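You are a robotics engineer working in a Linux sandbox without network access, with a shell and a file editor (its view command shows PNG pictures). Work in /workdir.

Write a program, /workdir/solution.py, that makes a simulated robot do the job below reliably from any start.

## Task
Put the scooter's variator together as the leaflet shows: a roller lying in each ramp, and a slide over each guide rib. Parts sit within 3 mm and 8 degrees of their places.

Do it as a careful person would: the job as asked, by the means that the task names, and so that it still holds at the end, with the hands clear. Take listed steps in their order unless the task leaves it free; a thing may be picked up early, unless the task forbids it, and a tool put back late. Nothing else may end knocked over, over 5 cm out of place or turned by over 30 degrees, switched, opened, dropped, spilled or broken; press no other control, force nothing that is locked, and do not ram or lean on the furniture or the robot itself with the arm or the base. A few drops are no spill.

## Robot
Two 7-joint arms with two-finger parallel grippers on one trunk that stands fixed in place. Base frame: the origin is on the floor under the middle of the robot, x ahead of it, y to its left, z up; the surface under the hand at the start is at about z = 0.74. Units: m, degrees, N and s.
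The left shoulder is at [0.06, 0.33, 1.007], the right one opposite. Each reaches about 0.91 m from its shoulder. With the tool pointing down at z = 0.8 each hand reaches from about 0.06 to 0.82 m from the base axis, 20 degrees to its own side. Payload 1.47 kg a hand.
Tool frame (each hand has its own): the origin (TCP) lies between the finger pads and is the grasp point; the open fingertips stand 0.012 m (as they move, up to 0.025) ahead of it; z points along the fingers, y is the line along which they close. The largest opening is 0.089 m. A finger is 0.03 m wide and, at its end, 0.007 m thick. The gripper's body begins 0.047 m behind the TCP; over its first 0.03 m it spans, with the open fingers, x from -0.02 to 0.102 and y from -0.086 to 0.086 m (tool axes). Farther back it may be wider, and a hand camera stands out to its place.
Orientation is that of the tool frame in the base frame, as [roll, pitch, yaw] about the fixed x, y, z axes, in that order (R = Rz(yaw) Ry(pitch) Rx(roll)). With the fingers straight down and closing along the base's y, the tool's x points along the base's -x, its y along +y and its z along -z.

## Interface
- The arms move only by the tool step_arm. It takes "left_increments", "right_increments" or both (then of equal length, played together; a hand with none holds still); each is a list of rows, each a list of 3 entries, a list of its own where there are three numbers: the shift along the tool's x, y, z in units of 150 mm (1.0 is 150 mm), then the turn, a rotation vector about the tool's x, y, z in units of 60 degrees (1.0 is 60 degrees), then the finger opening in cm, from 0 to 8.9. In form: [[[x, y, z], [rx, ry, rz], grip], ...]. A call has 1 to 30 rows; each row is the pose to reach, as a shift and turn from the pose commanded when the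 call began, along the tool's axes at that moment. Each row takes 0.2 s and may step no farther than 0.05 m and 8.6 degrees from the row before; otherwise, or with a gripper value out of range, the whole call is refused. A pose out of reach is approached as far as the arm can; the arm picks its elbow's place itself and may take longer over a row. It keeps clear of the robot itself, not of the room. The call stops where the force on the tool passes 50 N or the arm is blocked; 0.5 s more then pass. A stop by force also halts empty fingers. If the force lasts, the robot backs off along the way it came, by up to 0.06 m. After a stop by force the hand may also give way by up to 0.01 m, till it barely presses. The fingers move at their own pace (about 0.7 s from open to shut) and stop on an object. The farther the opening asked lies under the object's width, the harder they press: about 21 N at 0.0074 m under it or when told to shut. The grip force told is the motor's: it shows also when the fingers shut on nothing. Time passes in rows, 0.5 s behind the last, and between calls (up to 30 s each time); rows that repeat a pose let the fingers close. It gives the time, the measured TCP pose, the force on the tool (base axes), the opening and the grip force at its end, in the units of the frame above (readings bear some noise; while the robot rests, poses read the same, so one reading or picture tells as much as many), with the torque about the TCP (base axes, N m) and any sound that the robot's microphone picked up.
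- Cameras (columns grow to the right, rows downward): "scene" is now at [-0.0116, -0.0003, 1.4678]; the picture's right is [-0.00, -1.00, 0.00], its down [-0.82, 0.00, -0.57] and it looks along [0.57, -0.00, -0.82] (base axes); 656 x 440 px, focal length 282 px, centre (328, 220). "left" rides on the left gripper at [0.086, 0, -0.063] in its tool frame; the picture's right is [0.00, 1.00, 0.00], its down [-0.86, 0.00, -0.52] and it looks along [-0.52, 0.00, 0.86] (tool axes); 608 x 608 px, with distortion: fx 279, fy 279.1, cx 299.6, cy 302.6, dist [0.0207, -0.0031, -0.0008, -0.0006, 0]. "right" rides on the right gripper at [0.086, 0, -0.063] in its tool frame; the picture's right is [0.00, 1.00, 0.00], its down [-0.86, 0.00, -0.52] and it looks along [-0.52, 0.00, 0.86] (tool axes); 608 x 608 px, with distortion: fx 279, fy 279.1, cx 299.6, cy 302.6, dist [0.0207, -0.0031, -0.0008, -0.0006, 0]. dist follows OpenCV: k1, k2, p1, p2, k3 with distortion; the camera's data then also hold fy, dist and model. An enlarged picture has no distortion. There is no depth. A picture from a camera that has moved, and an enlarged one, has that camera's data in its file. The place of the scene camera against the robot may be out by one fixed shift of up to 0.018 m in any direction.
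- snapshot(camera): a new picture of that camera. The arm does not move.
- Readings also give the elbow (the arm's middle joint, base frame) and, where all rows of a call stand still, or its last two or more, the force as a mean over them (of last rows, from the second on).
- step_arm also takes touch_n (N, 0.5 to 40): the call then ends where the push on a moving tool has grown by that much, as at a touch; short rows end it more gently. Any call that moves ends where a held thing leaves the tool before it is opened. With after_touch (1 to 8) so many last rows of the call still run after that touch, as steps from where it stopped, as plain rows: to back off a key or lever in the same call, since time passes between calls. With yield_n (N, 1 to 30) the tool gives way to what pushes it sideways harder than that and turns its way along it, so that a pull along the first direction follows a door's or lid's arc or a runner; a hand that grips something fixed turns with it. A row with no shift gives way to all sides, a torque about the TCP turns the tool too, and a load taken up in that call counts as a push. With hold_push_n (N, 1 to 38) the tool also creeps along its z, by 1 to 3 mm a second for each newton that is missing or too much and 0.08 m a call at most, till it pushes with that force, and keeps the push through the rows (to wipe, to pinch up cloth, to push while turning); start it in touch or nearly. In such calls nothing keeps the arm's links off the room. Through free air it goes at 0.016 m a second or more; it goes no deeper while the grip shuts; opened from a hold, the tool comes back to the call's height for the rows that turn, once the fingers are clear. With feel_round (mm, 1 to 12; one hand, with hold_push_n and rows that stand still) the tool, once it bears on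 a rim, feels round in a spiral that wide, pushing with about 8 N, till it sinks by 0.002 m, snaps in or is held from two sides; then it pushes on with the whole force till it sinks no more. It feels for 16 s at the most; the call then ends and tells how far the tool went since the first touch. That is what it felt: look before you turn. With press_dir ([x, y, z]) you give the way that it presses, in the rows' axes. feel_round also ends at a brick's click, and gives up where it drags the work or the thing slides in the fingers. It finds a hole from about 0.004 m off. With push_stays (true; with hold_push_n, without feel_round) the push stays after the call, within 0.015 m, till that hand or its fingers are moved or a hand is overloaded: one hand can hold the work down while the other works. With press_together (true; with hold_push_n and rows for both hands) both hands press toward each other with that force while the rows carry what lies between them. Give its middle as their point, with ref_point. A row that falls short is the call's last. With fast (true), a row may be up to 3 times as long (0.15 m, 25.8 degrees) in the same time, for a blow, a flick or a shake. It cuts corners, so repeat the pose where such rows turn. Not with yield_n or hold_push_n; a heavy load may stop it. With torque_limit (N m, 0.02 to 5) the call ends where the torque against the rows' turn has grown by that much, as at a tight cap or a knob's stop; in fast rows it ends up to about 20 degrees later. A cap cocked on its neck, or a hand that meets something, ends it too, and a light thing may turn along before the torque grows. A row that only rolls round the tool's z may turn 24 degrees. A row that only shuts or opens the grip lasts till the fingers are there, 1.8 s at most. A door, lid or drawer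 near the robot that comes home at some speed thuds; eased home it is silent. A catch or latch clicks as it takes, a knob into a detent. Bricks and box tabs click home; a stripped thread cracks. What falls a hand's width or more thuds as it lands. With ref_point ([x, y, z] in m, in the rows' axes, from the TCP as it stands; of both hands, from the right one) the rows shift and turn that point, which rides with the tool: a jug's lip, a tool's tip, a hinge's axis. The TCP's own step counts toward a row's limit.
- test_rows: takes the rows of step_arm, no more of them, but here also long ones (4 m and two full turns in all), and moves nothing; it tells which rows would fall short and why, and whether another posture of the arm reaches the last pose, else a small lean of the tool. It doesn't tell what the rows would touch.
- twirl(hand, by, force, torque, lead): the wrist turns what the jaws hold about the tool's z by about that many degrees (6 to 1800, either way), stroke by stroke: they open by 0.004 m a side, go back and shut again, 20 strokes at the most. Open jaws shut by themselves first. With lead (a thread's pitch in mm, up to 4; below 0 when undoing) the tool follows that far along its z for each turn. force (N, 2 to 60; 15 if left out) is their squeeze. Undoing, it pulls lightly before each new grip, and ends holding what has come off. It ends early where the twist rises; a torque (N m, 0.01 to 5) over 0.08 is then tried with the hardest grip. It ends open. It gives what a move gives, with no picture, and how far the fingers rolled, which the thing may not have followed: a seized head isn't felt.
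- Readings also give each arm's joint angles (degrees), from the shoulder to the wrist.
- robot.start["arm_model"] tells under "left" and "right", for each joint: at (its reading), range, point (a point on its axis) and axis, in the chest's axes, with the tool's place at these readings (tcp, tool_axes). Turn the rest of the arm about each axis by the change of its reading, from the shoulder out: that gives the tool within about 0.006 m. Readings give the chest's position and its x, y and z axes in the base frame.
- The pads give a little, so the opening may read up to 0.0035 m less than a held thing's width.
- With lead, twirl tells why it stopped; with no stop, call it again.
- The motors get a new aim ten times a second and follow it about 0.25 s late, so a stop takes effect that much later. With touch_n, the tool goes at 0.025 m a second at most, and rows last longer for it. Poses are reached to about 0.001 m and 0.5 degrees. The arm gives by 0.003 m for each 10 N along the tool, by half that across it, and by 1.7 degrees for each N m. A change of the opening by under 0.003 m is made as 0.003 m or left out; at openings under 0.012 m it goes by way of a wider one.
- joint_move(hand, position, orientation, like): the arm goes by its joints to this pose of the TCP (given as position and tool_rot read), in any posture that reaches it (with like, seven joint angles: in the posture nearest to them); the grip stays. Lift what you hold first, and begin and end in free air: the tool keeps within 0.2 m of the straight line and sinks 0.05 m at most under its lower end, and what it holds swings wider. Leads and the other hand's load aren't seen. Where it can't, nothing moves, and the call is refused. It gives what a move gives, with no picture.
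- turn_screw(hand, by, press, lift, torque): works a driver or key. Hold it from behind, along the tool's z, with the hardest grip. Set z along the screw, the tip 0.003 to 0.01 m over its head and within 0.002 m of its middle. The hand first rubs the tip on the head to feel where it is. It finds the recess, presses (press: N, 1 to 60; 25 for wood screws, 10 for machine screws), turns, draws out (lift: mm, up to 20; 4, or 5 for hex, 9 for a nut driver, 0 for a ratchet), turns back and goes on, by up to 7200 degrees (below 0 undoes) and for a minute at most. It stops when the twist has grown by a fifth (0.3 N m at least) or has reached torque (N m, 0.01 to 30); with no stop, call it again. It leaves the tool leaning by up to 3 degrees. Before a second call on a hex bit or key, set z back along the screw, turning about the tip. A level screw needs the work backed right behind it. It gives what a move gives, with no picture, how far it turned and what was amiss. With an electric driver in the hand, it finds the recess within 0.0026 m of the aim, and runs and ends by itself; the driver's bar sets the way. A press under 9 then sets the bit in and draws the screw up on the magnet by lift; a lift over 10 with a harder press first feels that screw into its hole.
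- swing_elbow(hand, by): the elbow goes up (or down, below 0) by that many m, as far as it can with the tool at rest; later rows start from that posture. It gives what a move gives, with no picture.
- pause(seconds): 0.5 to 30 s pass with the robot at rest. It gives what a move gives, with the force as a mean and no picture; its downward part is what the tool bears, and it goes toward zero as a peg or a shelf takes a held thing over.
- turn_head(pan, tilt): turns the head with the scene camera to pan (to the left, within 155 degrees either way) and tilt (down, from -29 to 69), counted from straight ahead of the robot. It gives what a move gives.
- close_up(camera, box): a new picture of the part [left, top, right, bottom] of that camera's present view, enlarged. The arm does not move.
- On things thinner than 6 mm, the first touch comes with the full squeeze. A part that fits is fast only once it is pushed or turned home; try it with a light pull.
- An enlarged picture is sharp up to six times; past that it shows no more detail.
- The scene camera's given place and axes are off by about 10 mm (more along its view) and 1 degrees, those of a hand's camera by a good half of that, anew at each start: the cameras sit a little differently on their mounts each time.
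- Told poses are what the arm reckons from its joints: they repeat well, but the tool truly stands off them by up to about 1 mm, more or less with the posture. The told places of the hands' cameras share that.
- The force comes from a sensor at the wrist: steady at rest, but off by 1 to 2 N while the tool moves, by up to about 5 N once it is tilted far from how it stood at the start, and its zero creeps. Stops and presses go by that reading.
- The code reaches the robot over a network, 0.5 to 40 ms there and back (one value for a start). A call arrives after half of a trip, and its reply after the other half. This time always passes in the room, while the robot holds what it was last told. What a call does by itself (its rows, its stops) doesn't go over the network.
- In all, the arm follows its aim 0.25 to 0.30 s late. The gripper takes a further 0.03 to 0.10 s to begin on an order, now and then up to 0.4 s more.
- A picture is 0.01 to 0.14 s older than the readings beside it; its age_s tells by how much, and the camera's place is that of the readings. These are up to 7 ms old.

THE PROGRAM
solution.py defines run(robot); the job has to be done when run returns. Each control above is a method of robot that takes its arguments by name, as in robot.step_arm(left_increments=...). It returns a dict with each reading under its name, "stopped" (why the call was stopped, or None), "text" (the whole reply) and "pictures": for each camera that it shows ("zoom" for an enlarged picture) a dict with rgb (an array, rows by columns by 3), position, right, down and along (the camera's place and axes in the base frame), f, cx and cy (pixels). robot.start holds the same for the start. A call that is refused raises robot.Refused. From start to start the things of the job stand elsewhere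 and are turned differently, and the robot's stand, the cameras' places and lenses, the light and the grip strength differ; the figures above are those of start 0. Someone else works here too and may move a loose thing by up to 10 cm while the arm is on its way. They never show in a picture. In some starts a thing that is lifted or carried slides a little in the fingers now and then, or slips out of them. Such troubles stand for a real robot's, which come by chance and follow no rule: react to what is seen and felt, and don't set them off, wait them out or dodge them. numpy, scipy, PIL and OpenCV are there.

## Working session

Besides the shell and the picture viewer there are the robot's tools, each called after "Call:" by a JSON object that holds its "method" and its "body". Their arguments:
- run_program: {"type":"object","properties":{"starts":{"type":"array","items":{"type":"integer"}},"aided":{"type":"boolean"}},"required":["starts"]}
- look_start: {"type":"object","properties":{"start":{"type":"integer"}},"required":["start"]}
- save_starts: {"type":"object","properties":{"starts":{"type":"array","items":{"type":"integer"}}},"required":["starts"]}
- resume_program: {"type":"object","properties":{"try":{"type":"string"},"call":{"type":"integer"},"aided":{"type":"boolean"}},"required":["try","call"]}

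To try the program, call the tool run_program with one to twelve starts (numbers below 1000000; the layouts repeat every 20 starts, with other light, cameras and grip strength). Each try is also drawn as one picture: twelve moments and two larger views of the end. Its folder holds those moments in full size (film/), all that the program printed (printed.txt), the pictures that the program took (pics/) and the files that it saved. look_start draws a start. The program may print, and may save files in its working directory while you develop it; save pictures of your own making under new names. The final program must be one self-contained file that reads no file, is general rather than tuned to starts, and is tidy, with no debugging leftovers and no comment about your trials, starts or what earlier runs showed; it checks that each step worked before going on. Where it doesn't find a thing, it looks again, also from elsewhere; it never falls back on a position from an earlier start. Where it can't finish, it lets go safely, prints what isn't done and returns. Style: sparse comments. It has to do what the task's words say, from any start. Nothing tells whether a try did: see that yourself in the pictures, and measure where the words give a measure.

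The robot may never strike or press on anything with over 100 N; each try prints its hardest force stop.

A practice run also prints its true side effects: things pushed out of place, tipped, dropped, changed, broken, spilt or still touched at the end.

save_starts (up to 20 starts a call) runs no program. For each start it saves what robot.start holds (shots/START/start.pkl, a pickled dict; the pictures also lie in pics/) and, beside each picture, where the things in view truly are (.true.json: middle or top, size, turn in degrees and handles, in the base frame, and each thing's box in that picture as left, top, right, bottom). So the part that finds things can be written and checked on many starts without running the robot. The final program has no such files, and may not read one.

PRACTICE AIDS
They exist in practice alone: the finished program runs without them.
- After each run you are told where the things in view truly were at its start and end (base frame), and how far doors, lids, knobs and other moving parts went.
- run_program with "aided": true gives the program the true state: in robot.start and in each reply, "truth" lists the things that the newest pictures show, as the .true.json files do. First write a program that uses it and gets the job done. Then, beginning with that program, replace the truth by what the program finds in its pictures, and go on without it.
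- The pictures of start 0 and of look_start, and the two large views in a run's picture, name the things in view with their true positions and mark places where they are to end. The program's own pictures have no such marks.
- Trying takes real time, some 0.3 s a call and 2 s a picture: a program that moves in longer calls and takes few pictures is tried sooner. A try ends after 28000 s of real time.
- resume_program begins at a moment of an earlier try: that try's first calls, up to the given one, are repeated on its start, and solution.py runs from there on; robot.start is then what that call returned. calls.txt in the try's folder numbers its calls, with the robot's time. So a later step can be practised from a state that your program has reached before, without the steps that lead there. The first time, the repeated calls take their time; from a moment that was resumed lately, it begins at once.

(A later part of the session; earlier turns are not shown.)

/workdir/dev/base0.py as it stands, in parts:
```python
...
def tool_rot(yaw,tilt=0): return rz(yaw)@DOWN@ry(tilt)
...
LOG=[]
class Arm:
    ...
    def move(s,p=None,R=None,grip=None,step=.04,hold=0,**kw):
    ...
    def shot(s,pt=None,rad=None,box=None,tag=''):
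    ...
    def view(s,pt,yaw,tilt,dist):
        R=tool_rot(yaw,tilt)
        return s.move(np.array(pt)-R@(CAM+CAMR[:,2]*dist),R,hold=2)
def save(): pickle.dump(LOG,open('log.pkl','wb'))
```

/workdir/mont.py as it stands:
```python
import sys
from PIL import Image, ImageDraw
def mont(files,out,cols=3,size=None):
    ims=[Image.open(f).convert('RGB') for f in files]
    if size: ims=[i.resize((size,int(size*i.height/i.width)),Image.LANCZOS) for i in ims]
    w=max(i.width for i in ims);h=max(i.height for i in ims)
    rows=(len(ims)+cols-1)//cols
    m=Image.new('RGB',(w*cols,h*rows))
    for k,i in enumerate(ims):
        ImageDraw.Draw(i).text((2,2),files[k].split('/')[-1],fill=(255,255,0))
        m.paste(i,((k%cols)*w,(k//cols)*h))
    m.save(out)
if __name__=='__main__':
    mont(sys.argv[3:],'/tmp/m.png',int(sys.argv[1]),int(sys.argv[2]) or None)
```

View /tmp/m.png

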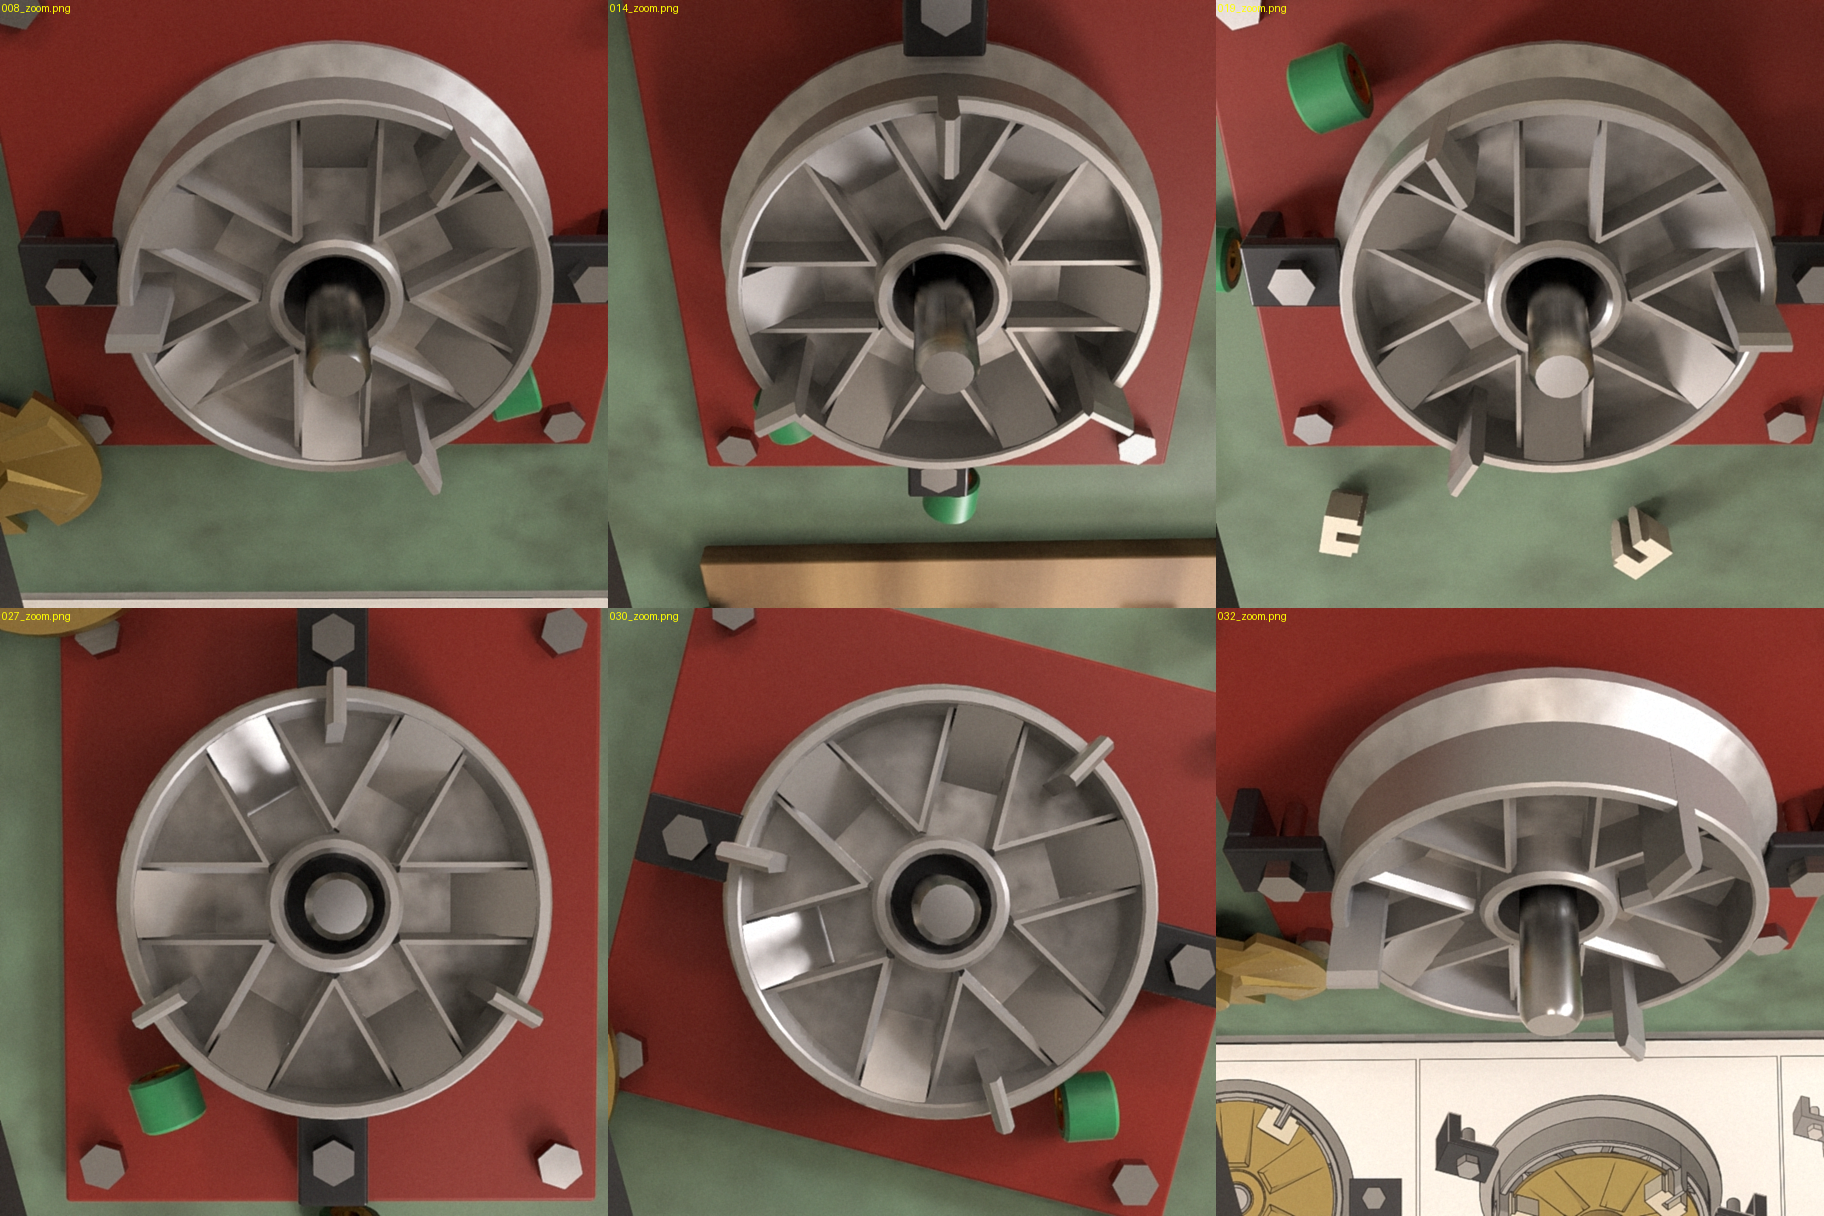

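```bash
cd /workdir; python3 mont.py 3 500 $(ls runs/003_start0/pics/*zoom*.png | tail -6)
cat > dev/e2.py <<'E'
def run(robot):
    L=Arm(robot,'left');A=Arm(robot,'right')
    L.move([.35,.42,1.02])
    H=[.541,-.030,.775]
    for yaw,tilt in ((0,0),(90,0),(180,0),(270,0),(180,30),(180,-30)):
        if tilt==30: A.move(A.p+[0,0,.03],tool_rot(200))
        A.view(H,yaw,tilt,.20); A.shot(H,.075,tag='H')
    A.move(A.p+[0,0,.06],tool_rot(180))
    S=[.42,-.067,.748]
    for yaw,tilt in ((180,30),(230,0),(290,0),(140,0),(50,0),(50,-25),(0,-25)):
        A.view(S,yaw,tilt,.17 if tilt>=0 else .22); A.shot(S,.02,tag='S')
    A.move(A.p+[0,0,.06],tool_rot(0))
    S=[.336,-.249,.759]
    for yaw,tilt in ((90,0),(180,30),(180,0),(180,-30)):
        A.view(S,yaw,tilt,.17); A.shot(S,.03,tag='V')
    A.move(A.p+[0,0,.1],tool_rot(90))
    S=[.613,-.153,.757]
    for yaw,tilt in ((90,30),(90,0),(45,0),(0,0),(-45,0),(0,-25),(60,-25)):
        A.view(S,yaw,tilt,.20); A.shot(S,.06,tag='P')
    A.move(A.p+[0,0,.1],tool_rot(0))
    A.move([.40,-.1,.88],tool_rot(0))
    for g in (.089,.06,.04,.025,.014,0):
        A.move(grip=g,hold=3)
        A.shot(box=[140,220,460,540],tag='F')
    for yaw,tilt,g in ((0,0,.089),(0,-55,.089),(0,-55,.025),(90,0,.025),(180,0,0.025),(180,55,0.025),(180,55,0.089)):
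        A.move([.38,-.1,1.0],tool_rot(yaw,tilt),grip=g,hold=3)
        r=robot.close_up(camera='scene',box=[300,100,465,220])
        LOG.append(dict(pic=r['pictures']['zoom'],p=A.p,R=A.R,gap=A.gap,tag='G'))
    save()
E
cat dev/base0.py dev/e2.py > solution.py
```

```text
(no output)
```

View /tmp/m.png

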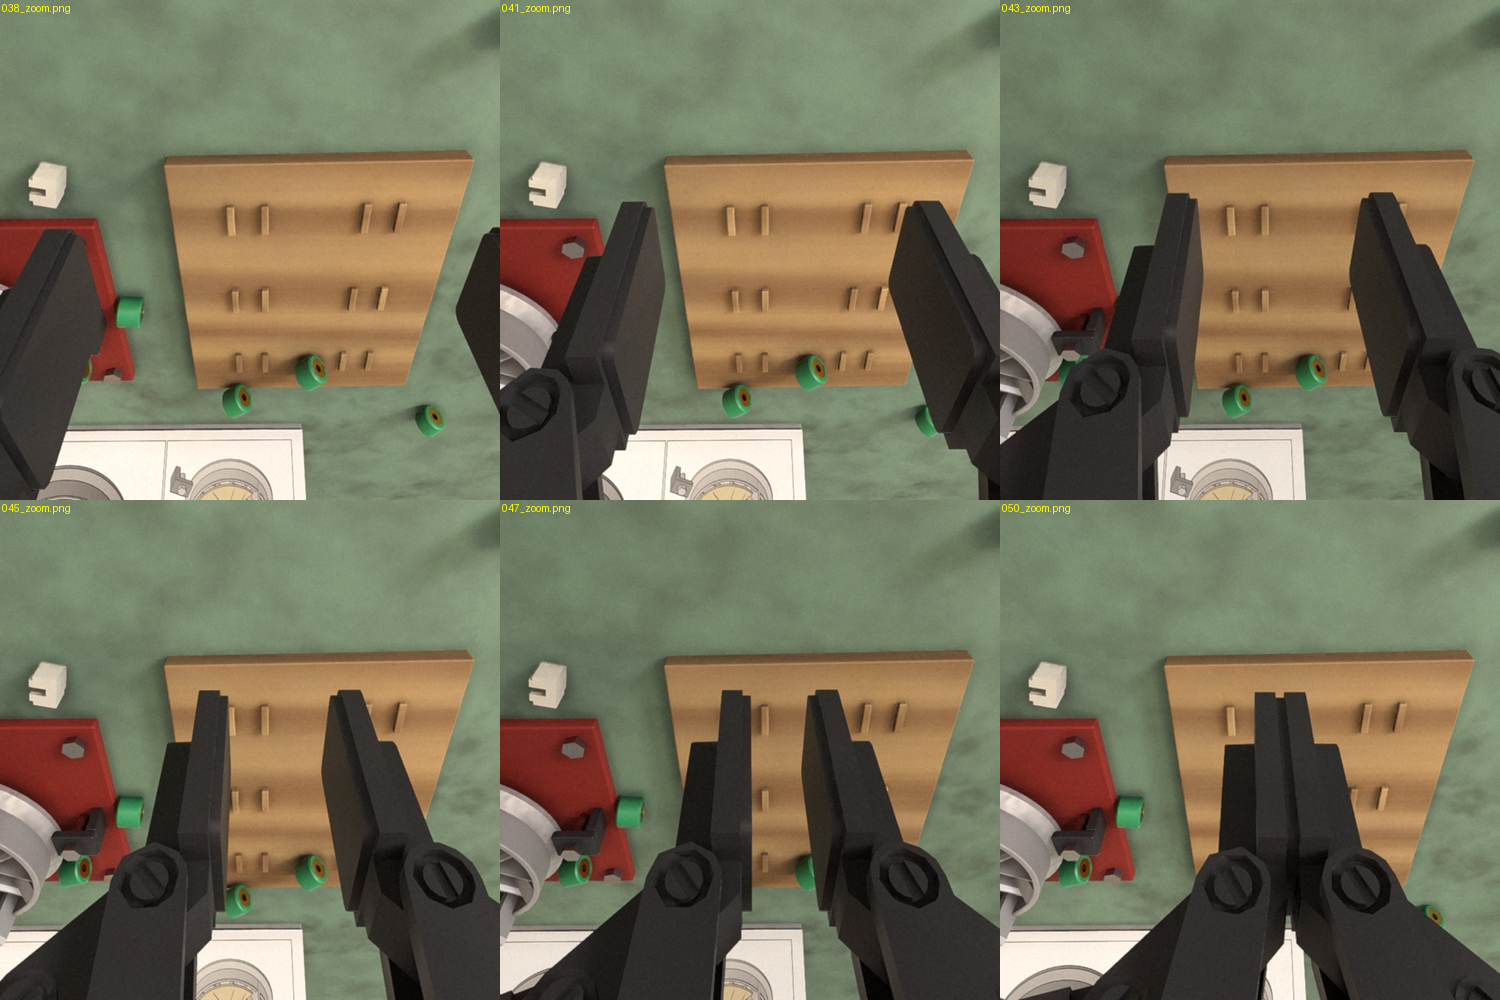

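Call:
{"method": "run_program", "body": {"starts": [0], "aided": true}}

```text
start 0: the program ran to its end; ended at 99 s after 81 calls; force stops 0; side effects: none; picture: runs/004_start0/film.png
truly, at the start (base frame, m): green roller middle [0.532, 0.06, 0.749], turned -6.0 degrees; green roller middle [0.669, 0.274, 0.749], turned -115.0 degrees; green roller middle [0.585, 0.173, 0.758], turned 47.0 degrees; green roller middle [0.619, 0.124, 0.758], turned 41.0 degrees; green roller middle [0.581, 0.018, 0.757], turned -161.0 degrees; green roller middle [0.351, 0.247, 0.749], turned 28.0 degrees; steel sleeve middle [0.336, -0.249, 0.759], turned 44.0 degrees; ramp plate middle [0.613, -0.153, 0.757], turned 24.0 degrees; white slide middle [0.42, -0.067, 0.748], turned 49.0 degrees; white slide middle [0.431, 0.034, 0.748], turned -103.0 degrees; white slide middle [0.504, -0.203, 0.757], turned -155.0 degrees; roller board middle [0.52, 0.168, 0.746], turned -89.0 degrees; slide board middle [0.498, -0.236, 0.748], turned -84.0 degrees; orange plug middle [0.529, -0.418, 0.746], turned -90.0 degrees; orange lead middle [0.419, -0.442, 0.742]; orange plug middle [0.529, -0.466, 0.746], turned -90.0 degrees
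truly, at the end (base frame, m): green roller middle [0.532, 0.06, 0.749], turned -6.0 degrees; green roller middle [0.669, 0.274, 0.749], turned -115.0 degrees; green roller middle [0.585, 0.173, 0.758], turned 47.0 degrees; green roller middle [0.619, 0.124, 0.758], turned 41.0 degrees; green roller middle [0.581, 0.018, 0.757], turned -161.0 degrees; green roller middle [0.351, 0.247, 0.749], turned 28.0 degrees; ramp plate middle [0.613, -0.153, 0.757], turned 24.0 degrees; white slide middle [0.42, -0.067, 0.748], turned 49.0 degrees; white slide middle [0.431, 0.034, 0.748], turned -103.0 degrees; white slide middle [0.504, -0.203, 0.757], turned -155.0 degrees; perished brown damper middle [0.417, 0.505, 0.753], turned -20.0 degrees; slide board middle [0.498, -0.236, 0.748], turned -84.0 degrees; yellow scrap tray middle [0.577, 0.455, 0.757], turned -90.0 degrees; sprocket carrier middle [0.537, 0.705, 0.836], turned -90.0 degrees; roller board middle [0.52, 0.168, 0.746], turned -89.0 degrees; orange lead middle [0.419, -0.442, 0.742]
01.2  175.2] F [-0.1  0.2  0.1] gap 0.0888 0.0 None 65.2
right move err mm [-0.1  1.4  0.1] [-0.1  0.   0.2] q [101.8  97.6 -98.5 129.3 101.7  79.  153. ] F [-0.1  0.2 -0.1] gap 0.0888 0.0 None 67.8
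right move err mm [ 0.2  0.5 -0.4] [ 0.2  0.  -0.2] q [ 75.9  87.6 -99.4 121.  107.7 103.   78.7] F [-0.1  0.2 -0.2] gap 0.0888 0.0 None 70.3
right move err mm [-0.4 -0.3  0.2] [-0.2  0.3 -0. ] q [  69.9   84.3 -112.6   97.3   80.8  111.1  149.7] F [-0.3  0.3 -0.3] gap 0.0888 0.1 None 72.7
right move err mm [-0.7 -0.8  0.5] [-0.1  0.2 -0. ] q [ 108.7   99.9 -113.4  129.7   82.6  114.   159.5] F [ 0.1  0.3 -0.1] gap 0.0888 0.0 None 74.4
right move err mm [0.2 1.1 0.2] [ 0.1 -0.2  0. ] q [ 108.6   99.7 -113.4  129.4   82.5  114.1  159.6] F [-0.3  0.4  0.2] gap 0.0888 0.1 None 75.7
right move err mm [0. 0. 0.] [0. 0. 0.] q [ 108.6   99.7 -113.4  129.4   82.5  114.1  159.6] F [-0.1  0.2  0.1] gap 0.06 0.0 None 77.5
right move err mm [0. 0. 0.] [0. 0. 0.] q [ 108.6   99.7 -113.4  129.4   82.5  114.1  159.6] F [-0.1  0.  -0.1] gap 0.04 0.0 None 79.0
right move err mm [0. 0. 0.] [0. 0. 0.] q [ 108.6   99.7 -113.4  129.4   82.5  114.1  159.6] F [0.1 0.3 0.2] gap 0.0248 0.2 None 80.6
right move err mm [0. 0. 0.] [0. 0. 0.] q [ 108.6   99.7 -113.4  129.4   82.5  114.1  159.6] F [-0.3  0.1  0.2] gap 0.014 0.0 None 82.1
right move err mm [0. 0. 0.] [0. 0. 0.] q [ 108.6   99.7 -113.4  129.4   82.5  114.1  159.6] F [0.  0.  0.3] gap 0.0 17.1 None 83.7
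right move err mm [ 0.6 -0.6  0.2] [ 0.3 -0.3  0.1] q [ 104.8   88.6 -127.4  119.9   68.   121.4  158.2] F [-0.1 -0.1 -0.1] gap 0.0888 0.2 None 85.6
right move err mm [-0.3 -0.1 -0.1] [  0.3 -35.4  -0.1] q [ 128.3   87.3 -124.6  136.3   66.7   92.   166.8] F [-0.5  0.2  0.1] gap 0.0888 0.1 None 87.2
right move err mm [-0.1 -0.2 -0.1] [  0.3 -35.4  -0.1] q [ 128.3   87.4 -124.7  136.3   66.7   92.   166.8] F [-0.3 -0.1  0.3] gap 0.0244 0.0 None 88.0
right move err mm [ 0.1 -0.2 -0.3] [-0.2 -0.3 -0.3] q [ 125.7   58.6 -117.6  123.3   48.9   92.3   83.7] F [-0.1 -0.1  0. ] gap 0.0244 0.1 None 91.5
right move err mm [ 0.2 -0.2  0.3] [0.  0.2 0. ] q [ 139.2   39.7 -119.3  125.2   34.5   79.4    5.7] F [ 0.  -0.1  0.2] gap 0.0244 0.0 None 95.1
right move err mm [0.5 0.5 0.3] [-0.1  0.2  0.1] q [ 165.6   77.6 -108.4  160.    61.3   29.9    8.9] F [-0.1  0.3 -0.1] gap 0.0244 0.0 None 97.6
right move err mm [-0.5 -0.5 -0.2] [-0.2 -0.2  0.1] q [ 166.    77.9 -108.1  160.4   61.5   29.6    9.1] F [ 0.  -0.1 -0.3] gap 0.0888 0.1 None 99.0
```

```bash
cd /workdir; cut -c1-130 runs/004_start0/printed.txt | sed 's/ move err mm//; s/F \[.*//' | head -32; python3 mont.py 4 450 $(ls runs/004_start0/pics/*zoom*.png | sed -n '7,17p')
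```

```text
left [ 0.   0.5 -0.4] [-0.2  0.1 -0.1] q [  38.5  -49.2  -39.9  137.5  -28.9   84.7 -167.3] 
right [-0.4  0.  -0.9] [0.  0.1 0.1] q [  73.9   28.3  -47.5  104.    24.3   58.4 -163.3] 
right [-3.7  3.7  1. ] [ -0.    0.1 -21.7] q [ -25.9   85.5  104.2   97.5  -83.5  103.3 -175.4] 
right [-21.3 -14.    0.2] [-1.000e-01  1.000e-01 -1.117e+02] q [ -25.8   85.5  104.1   97.5  -83.5  103.2 -175.3] 
right [ 0.2 -0.1  0.3] [-0.2  0.2  0.1] q [-20.8  79.8  98.9  92.  -79.3  98.6 -17.3] 
right [ 0.2  0.3 -0.3] [ 0.1  0.  -0.2] q [-20.5  74.9  98.5  90.  -74.7  98.3  51.9] 
right [-0.3 -0.2  0.3] [-0.3 -0.1 -0.1] q [ -36.5   70.7   96.1  127.  -101.3   83.9   93.9] 
right [-11.2   0.4   1.3] [-0.  -5.9  0.2] q [  8.6  79.9  86.8  30.  -65.6 115.4  43.4] 
right [-0.5  0.2 -0.1] [ 0.3  0.  -0.1] q [-16.5  72.2  94.2  77.  -73.6  98.1  62.4] 
right [ 0.7 -0.3 -0. ] [-0.   0.1 -0.3] q [ -44.4   69.4   95.7  149.7 -103.6   84.   110. ] 
right [-0.4  0.8  0.1] [ 0.2 -0.2  0.3] q [-40.8  77.   95.5 125.7 -76.5  86.7  34.9] 
right [ 0.2 -0.4 -0.1] [-0.1 -0.  -0. ] q [-40.4  80.9  97.  125.6 -78.5  90.3 -24.3] 
right [ 0.3 -0.1 -0.2] [ 0.3 -0.1 -0.1] q [-41.7  68.6  92.3 125.9 -71.1  79.8 123. ] 
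right [-0.2  0.6  0.4] [-0.   0.3 -0.1] q [-12.4  10.8  48.6 133.  -12.5  40.2 175.4] 
right [ 0.5 -0.5 -0.1] [ 0.1 -0.1 -0. ] q [  3.6 -19.1  35.7 161.9  61.3  17.4 113.3] 
right [ 2.3 -6.7 -1.1] [2.4 0.1 4.7] q [-25.4 -65.9  84.1 154.2  76.1  45.9 175.4] 
right [  0.2   0.8 -49.6] [ 0.9 21.5  4.7] q [-27.9 -67.7  80.5 151.9  72.8  53.3 175.3] 
right [-0.3 -0.6 -0.3] [ 0.3  0.3 -0.1] q [-38.9 -41.4  58.6 160.1  44.5  54.4  72.2] 
right [ 9.  -0.4  2.4] [  5.7   5.7 -21.3] q [ 48.9 -51.4 -36.2 180.6 -67.5  43.1  93.3] 
right [ 0.2 -0.3 -0.6] [ 0.2  0.2 -0.4] q [ 71.  -40.2 -58.7 159.6 -43.6  53.5  49.5] 
right [0.4 0.5 0.3] [-0.2  0.   0.2] q [ 119.5  -32.2 -104.9  128.5  -21.5   74.9   31.8] 
right [-0.6 -0.5  0.2] [-0.2  0.   0. ] q [ 54.3 -32.  -36.9 147.  -21.4  61.1 122.5] 
right [-0.1  0.7 -1. ] [ 0.3 -0.   0. ] q [ 53.2  47.7 -33.9  75.3  -2.3  76.6 116.6] 
right [ 0.4 -0.8  0.1] [-0.1 -0.2  0.1] q [ 39.6  28.8 -27.8  99.1  15.4  55.9  95.9] 
right [-0.2  0.4  0. ] [-0.1  0.1  0.1] q [ 47.4  28.5 -35.4 101.9  19.5  55.6 139.1] 
right [0.3 0.1 0.4] [-0.2 -0.1 -0.2] q [ 64.9  38.2 -57.1 100.6  35.9  61.7 175.6] 
right [-3.3 -9.  -0.3] [ 0.1 -0.1 27.2] q [  74.2   85.8 -101.6   95.9   84.7  101.2  175.2] 
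right [-0.1  1.4  0.1] [-0.1  0.   0.2] q [101.8  97.6 -98.5 129.3 101.7  79.  153. ] 
right [ 0.2  0.5 -0.4] [ 0.2  0.  -0.2] q [ 75.9  87.6 -99.4 121.  107.7 103.   78.7] 
right [-0.4 -0.3  0.2] [-0.2  0.3 -0. ] q [  69.9   84.3 -112.6   97.3   80.8  111.1  149.7] 
right [-0.7 -0.8  0.5] [-0.1  0.2 -0. ] q [ 108.7   99.9 -113.4  129.7   82.6  114.   159.5] 
right [0.2 1.1 0.2] [ 0.1 -0.2  0. ] q [ 108.6   99.7 -113.4  129.4   82.5  114.1  159.6] 
```

View /tmp/m.png

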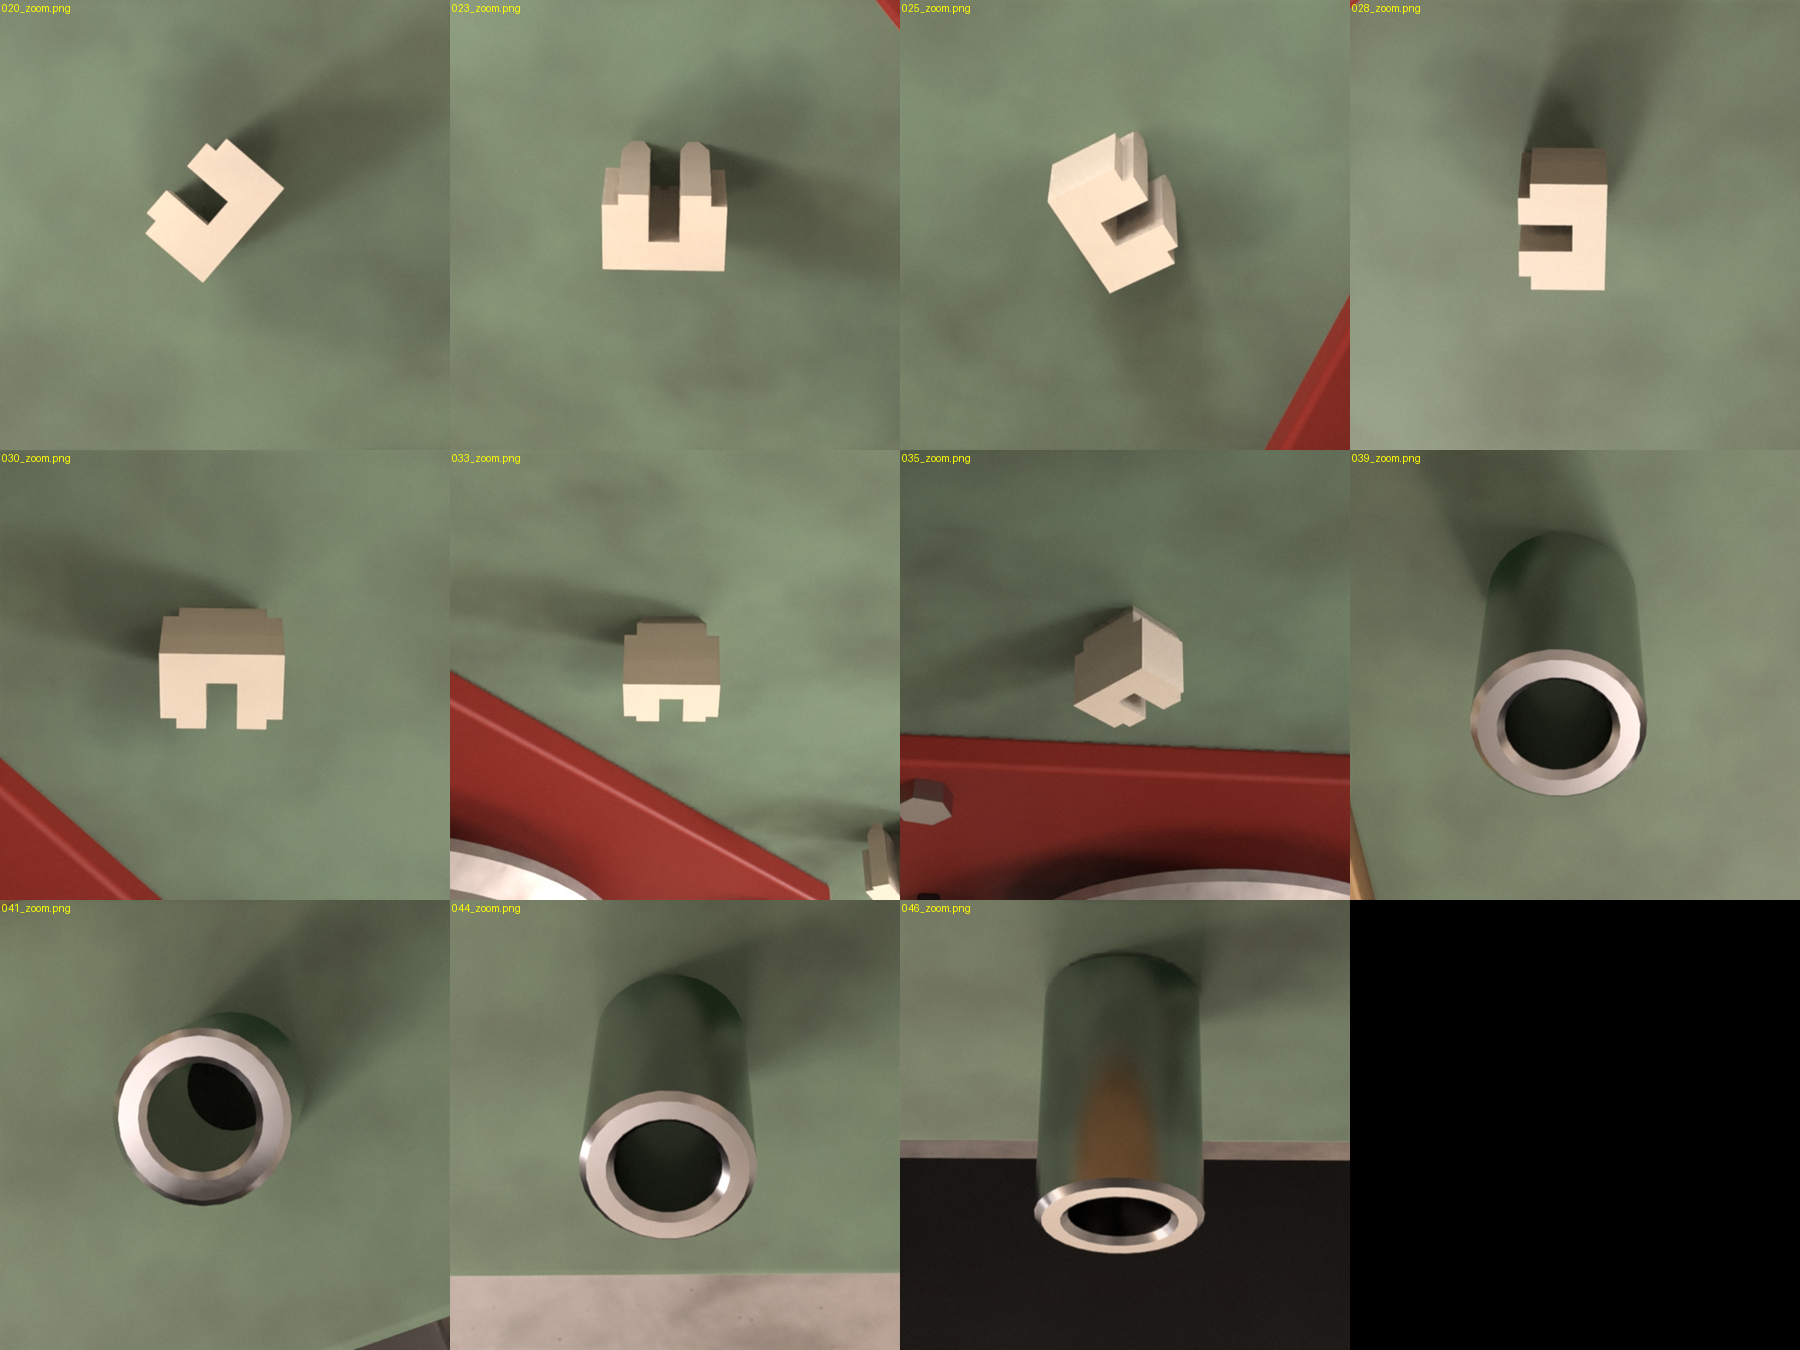

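View /workdir/runs/004_start0/film.png

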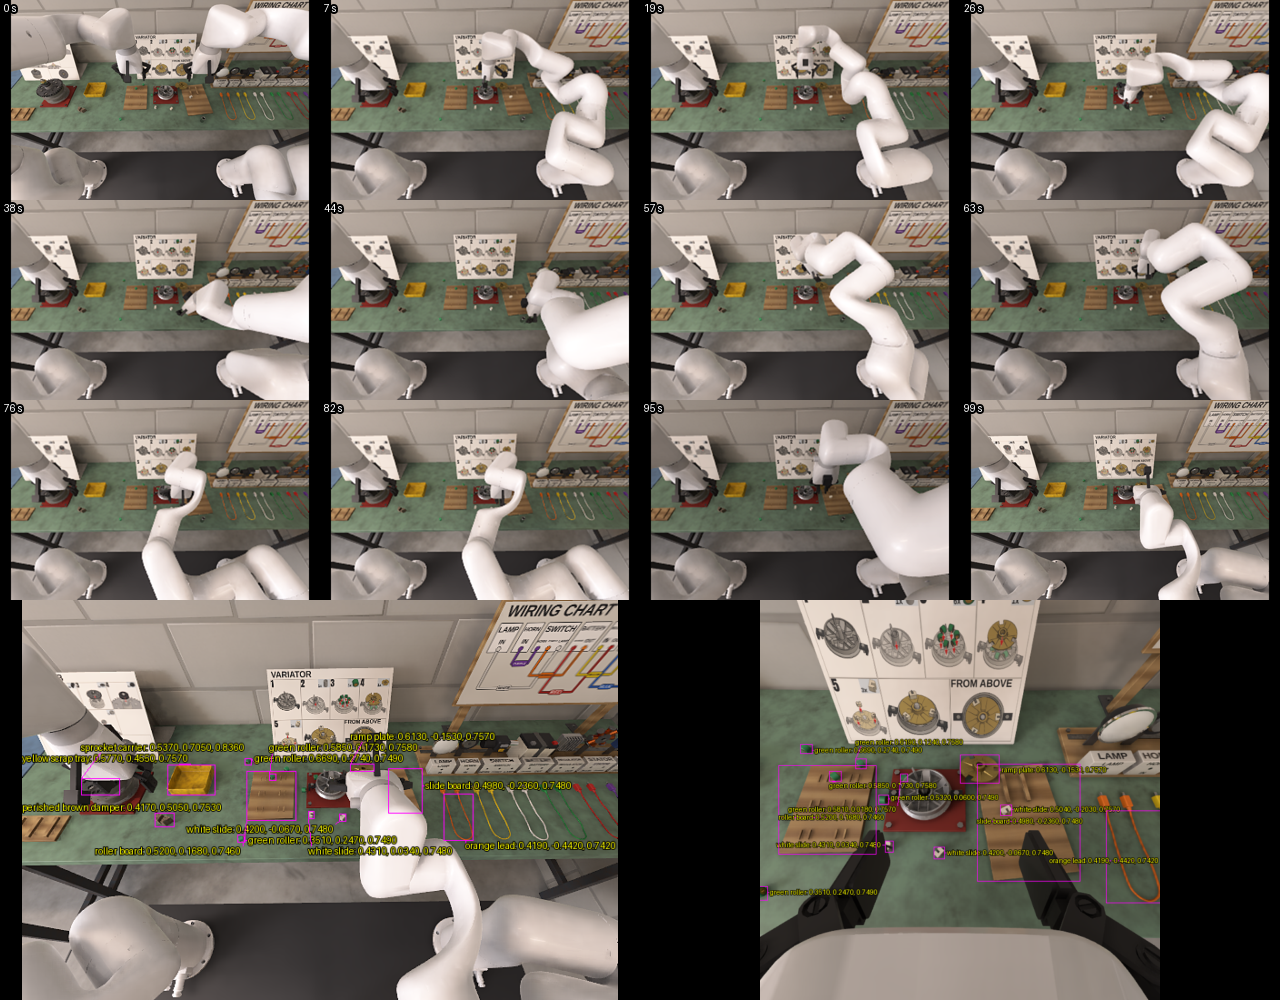

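```bash
cd /workdir; python3 mont.py 3 0 $(ls runs/004_start0/pics/*zoom*.png | sed -n '18,19p;21p;24p;31p;34p;35p;36p;37p')
```

```text
(no output)
```

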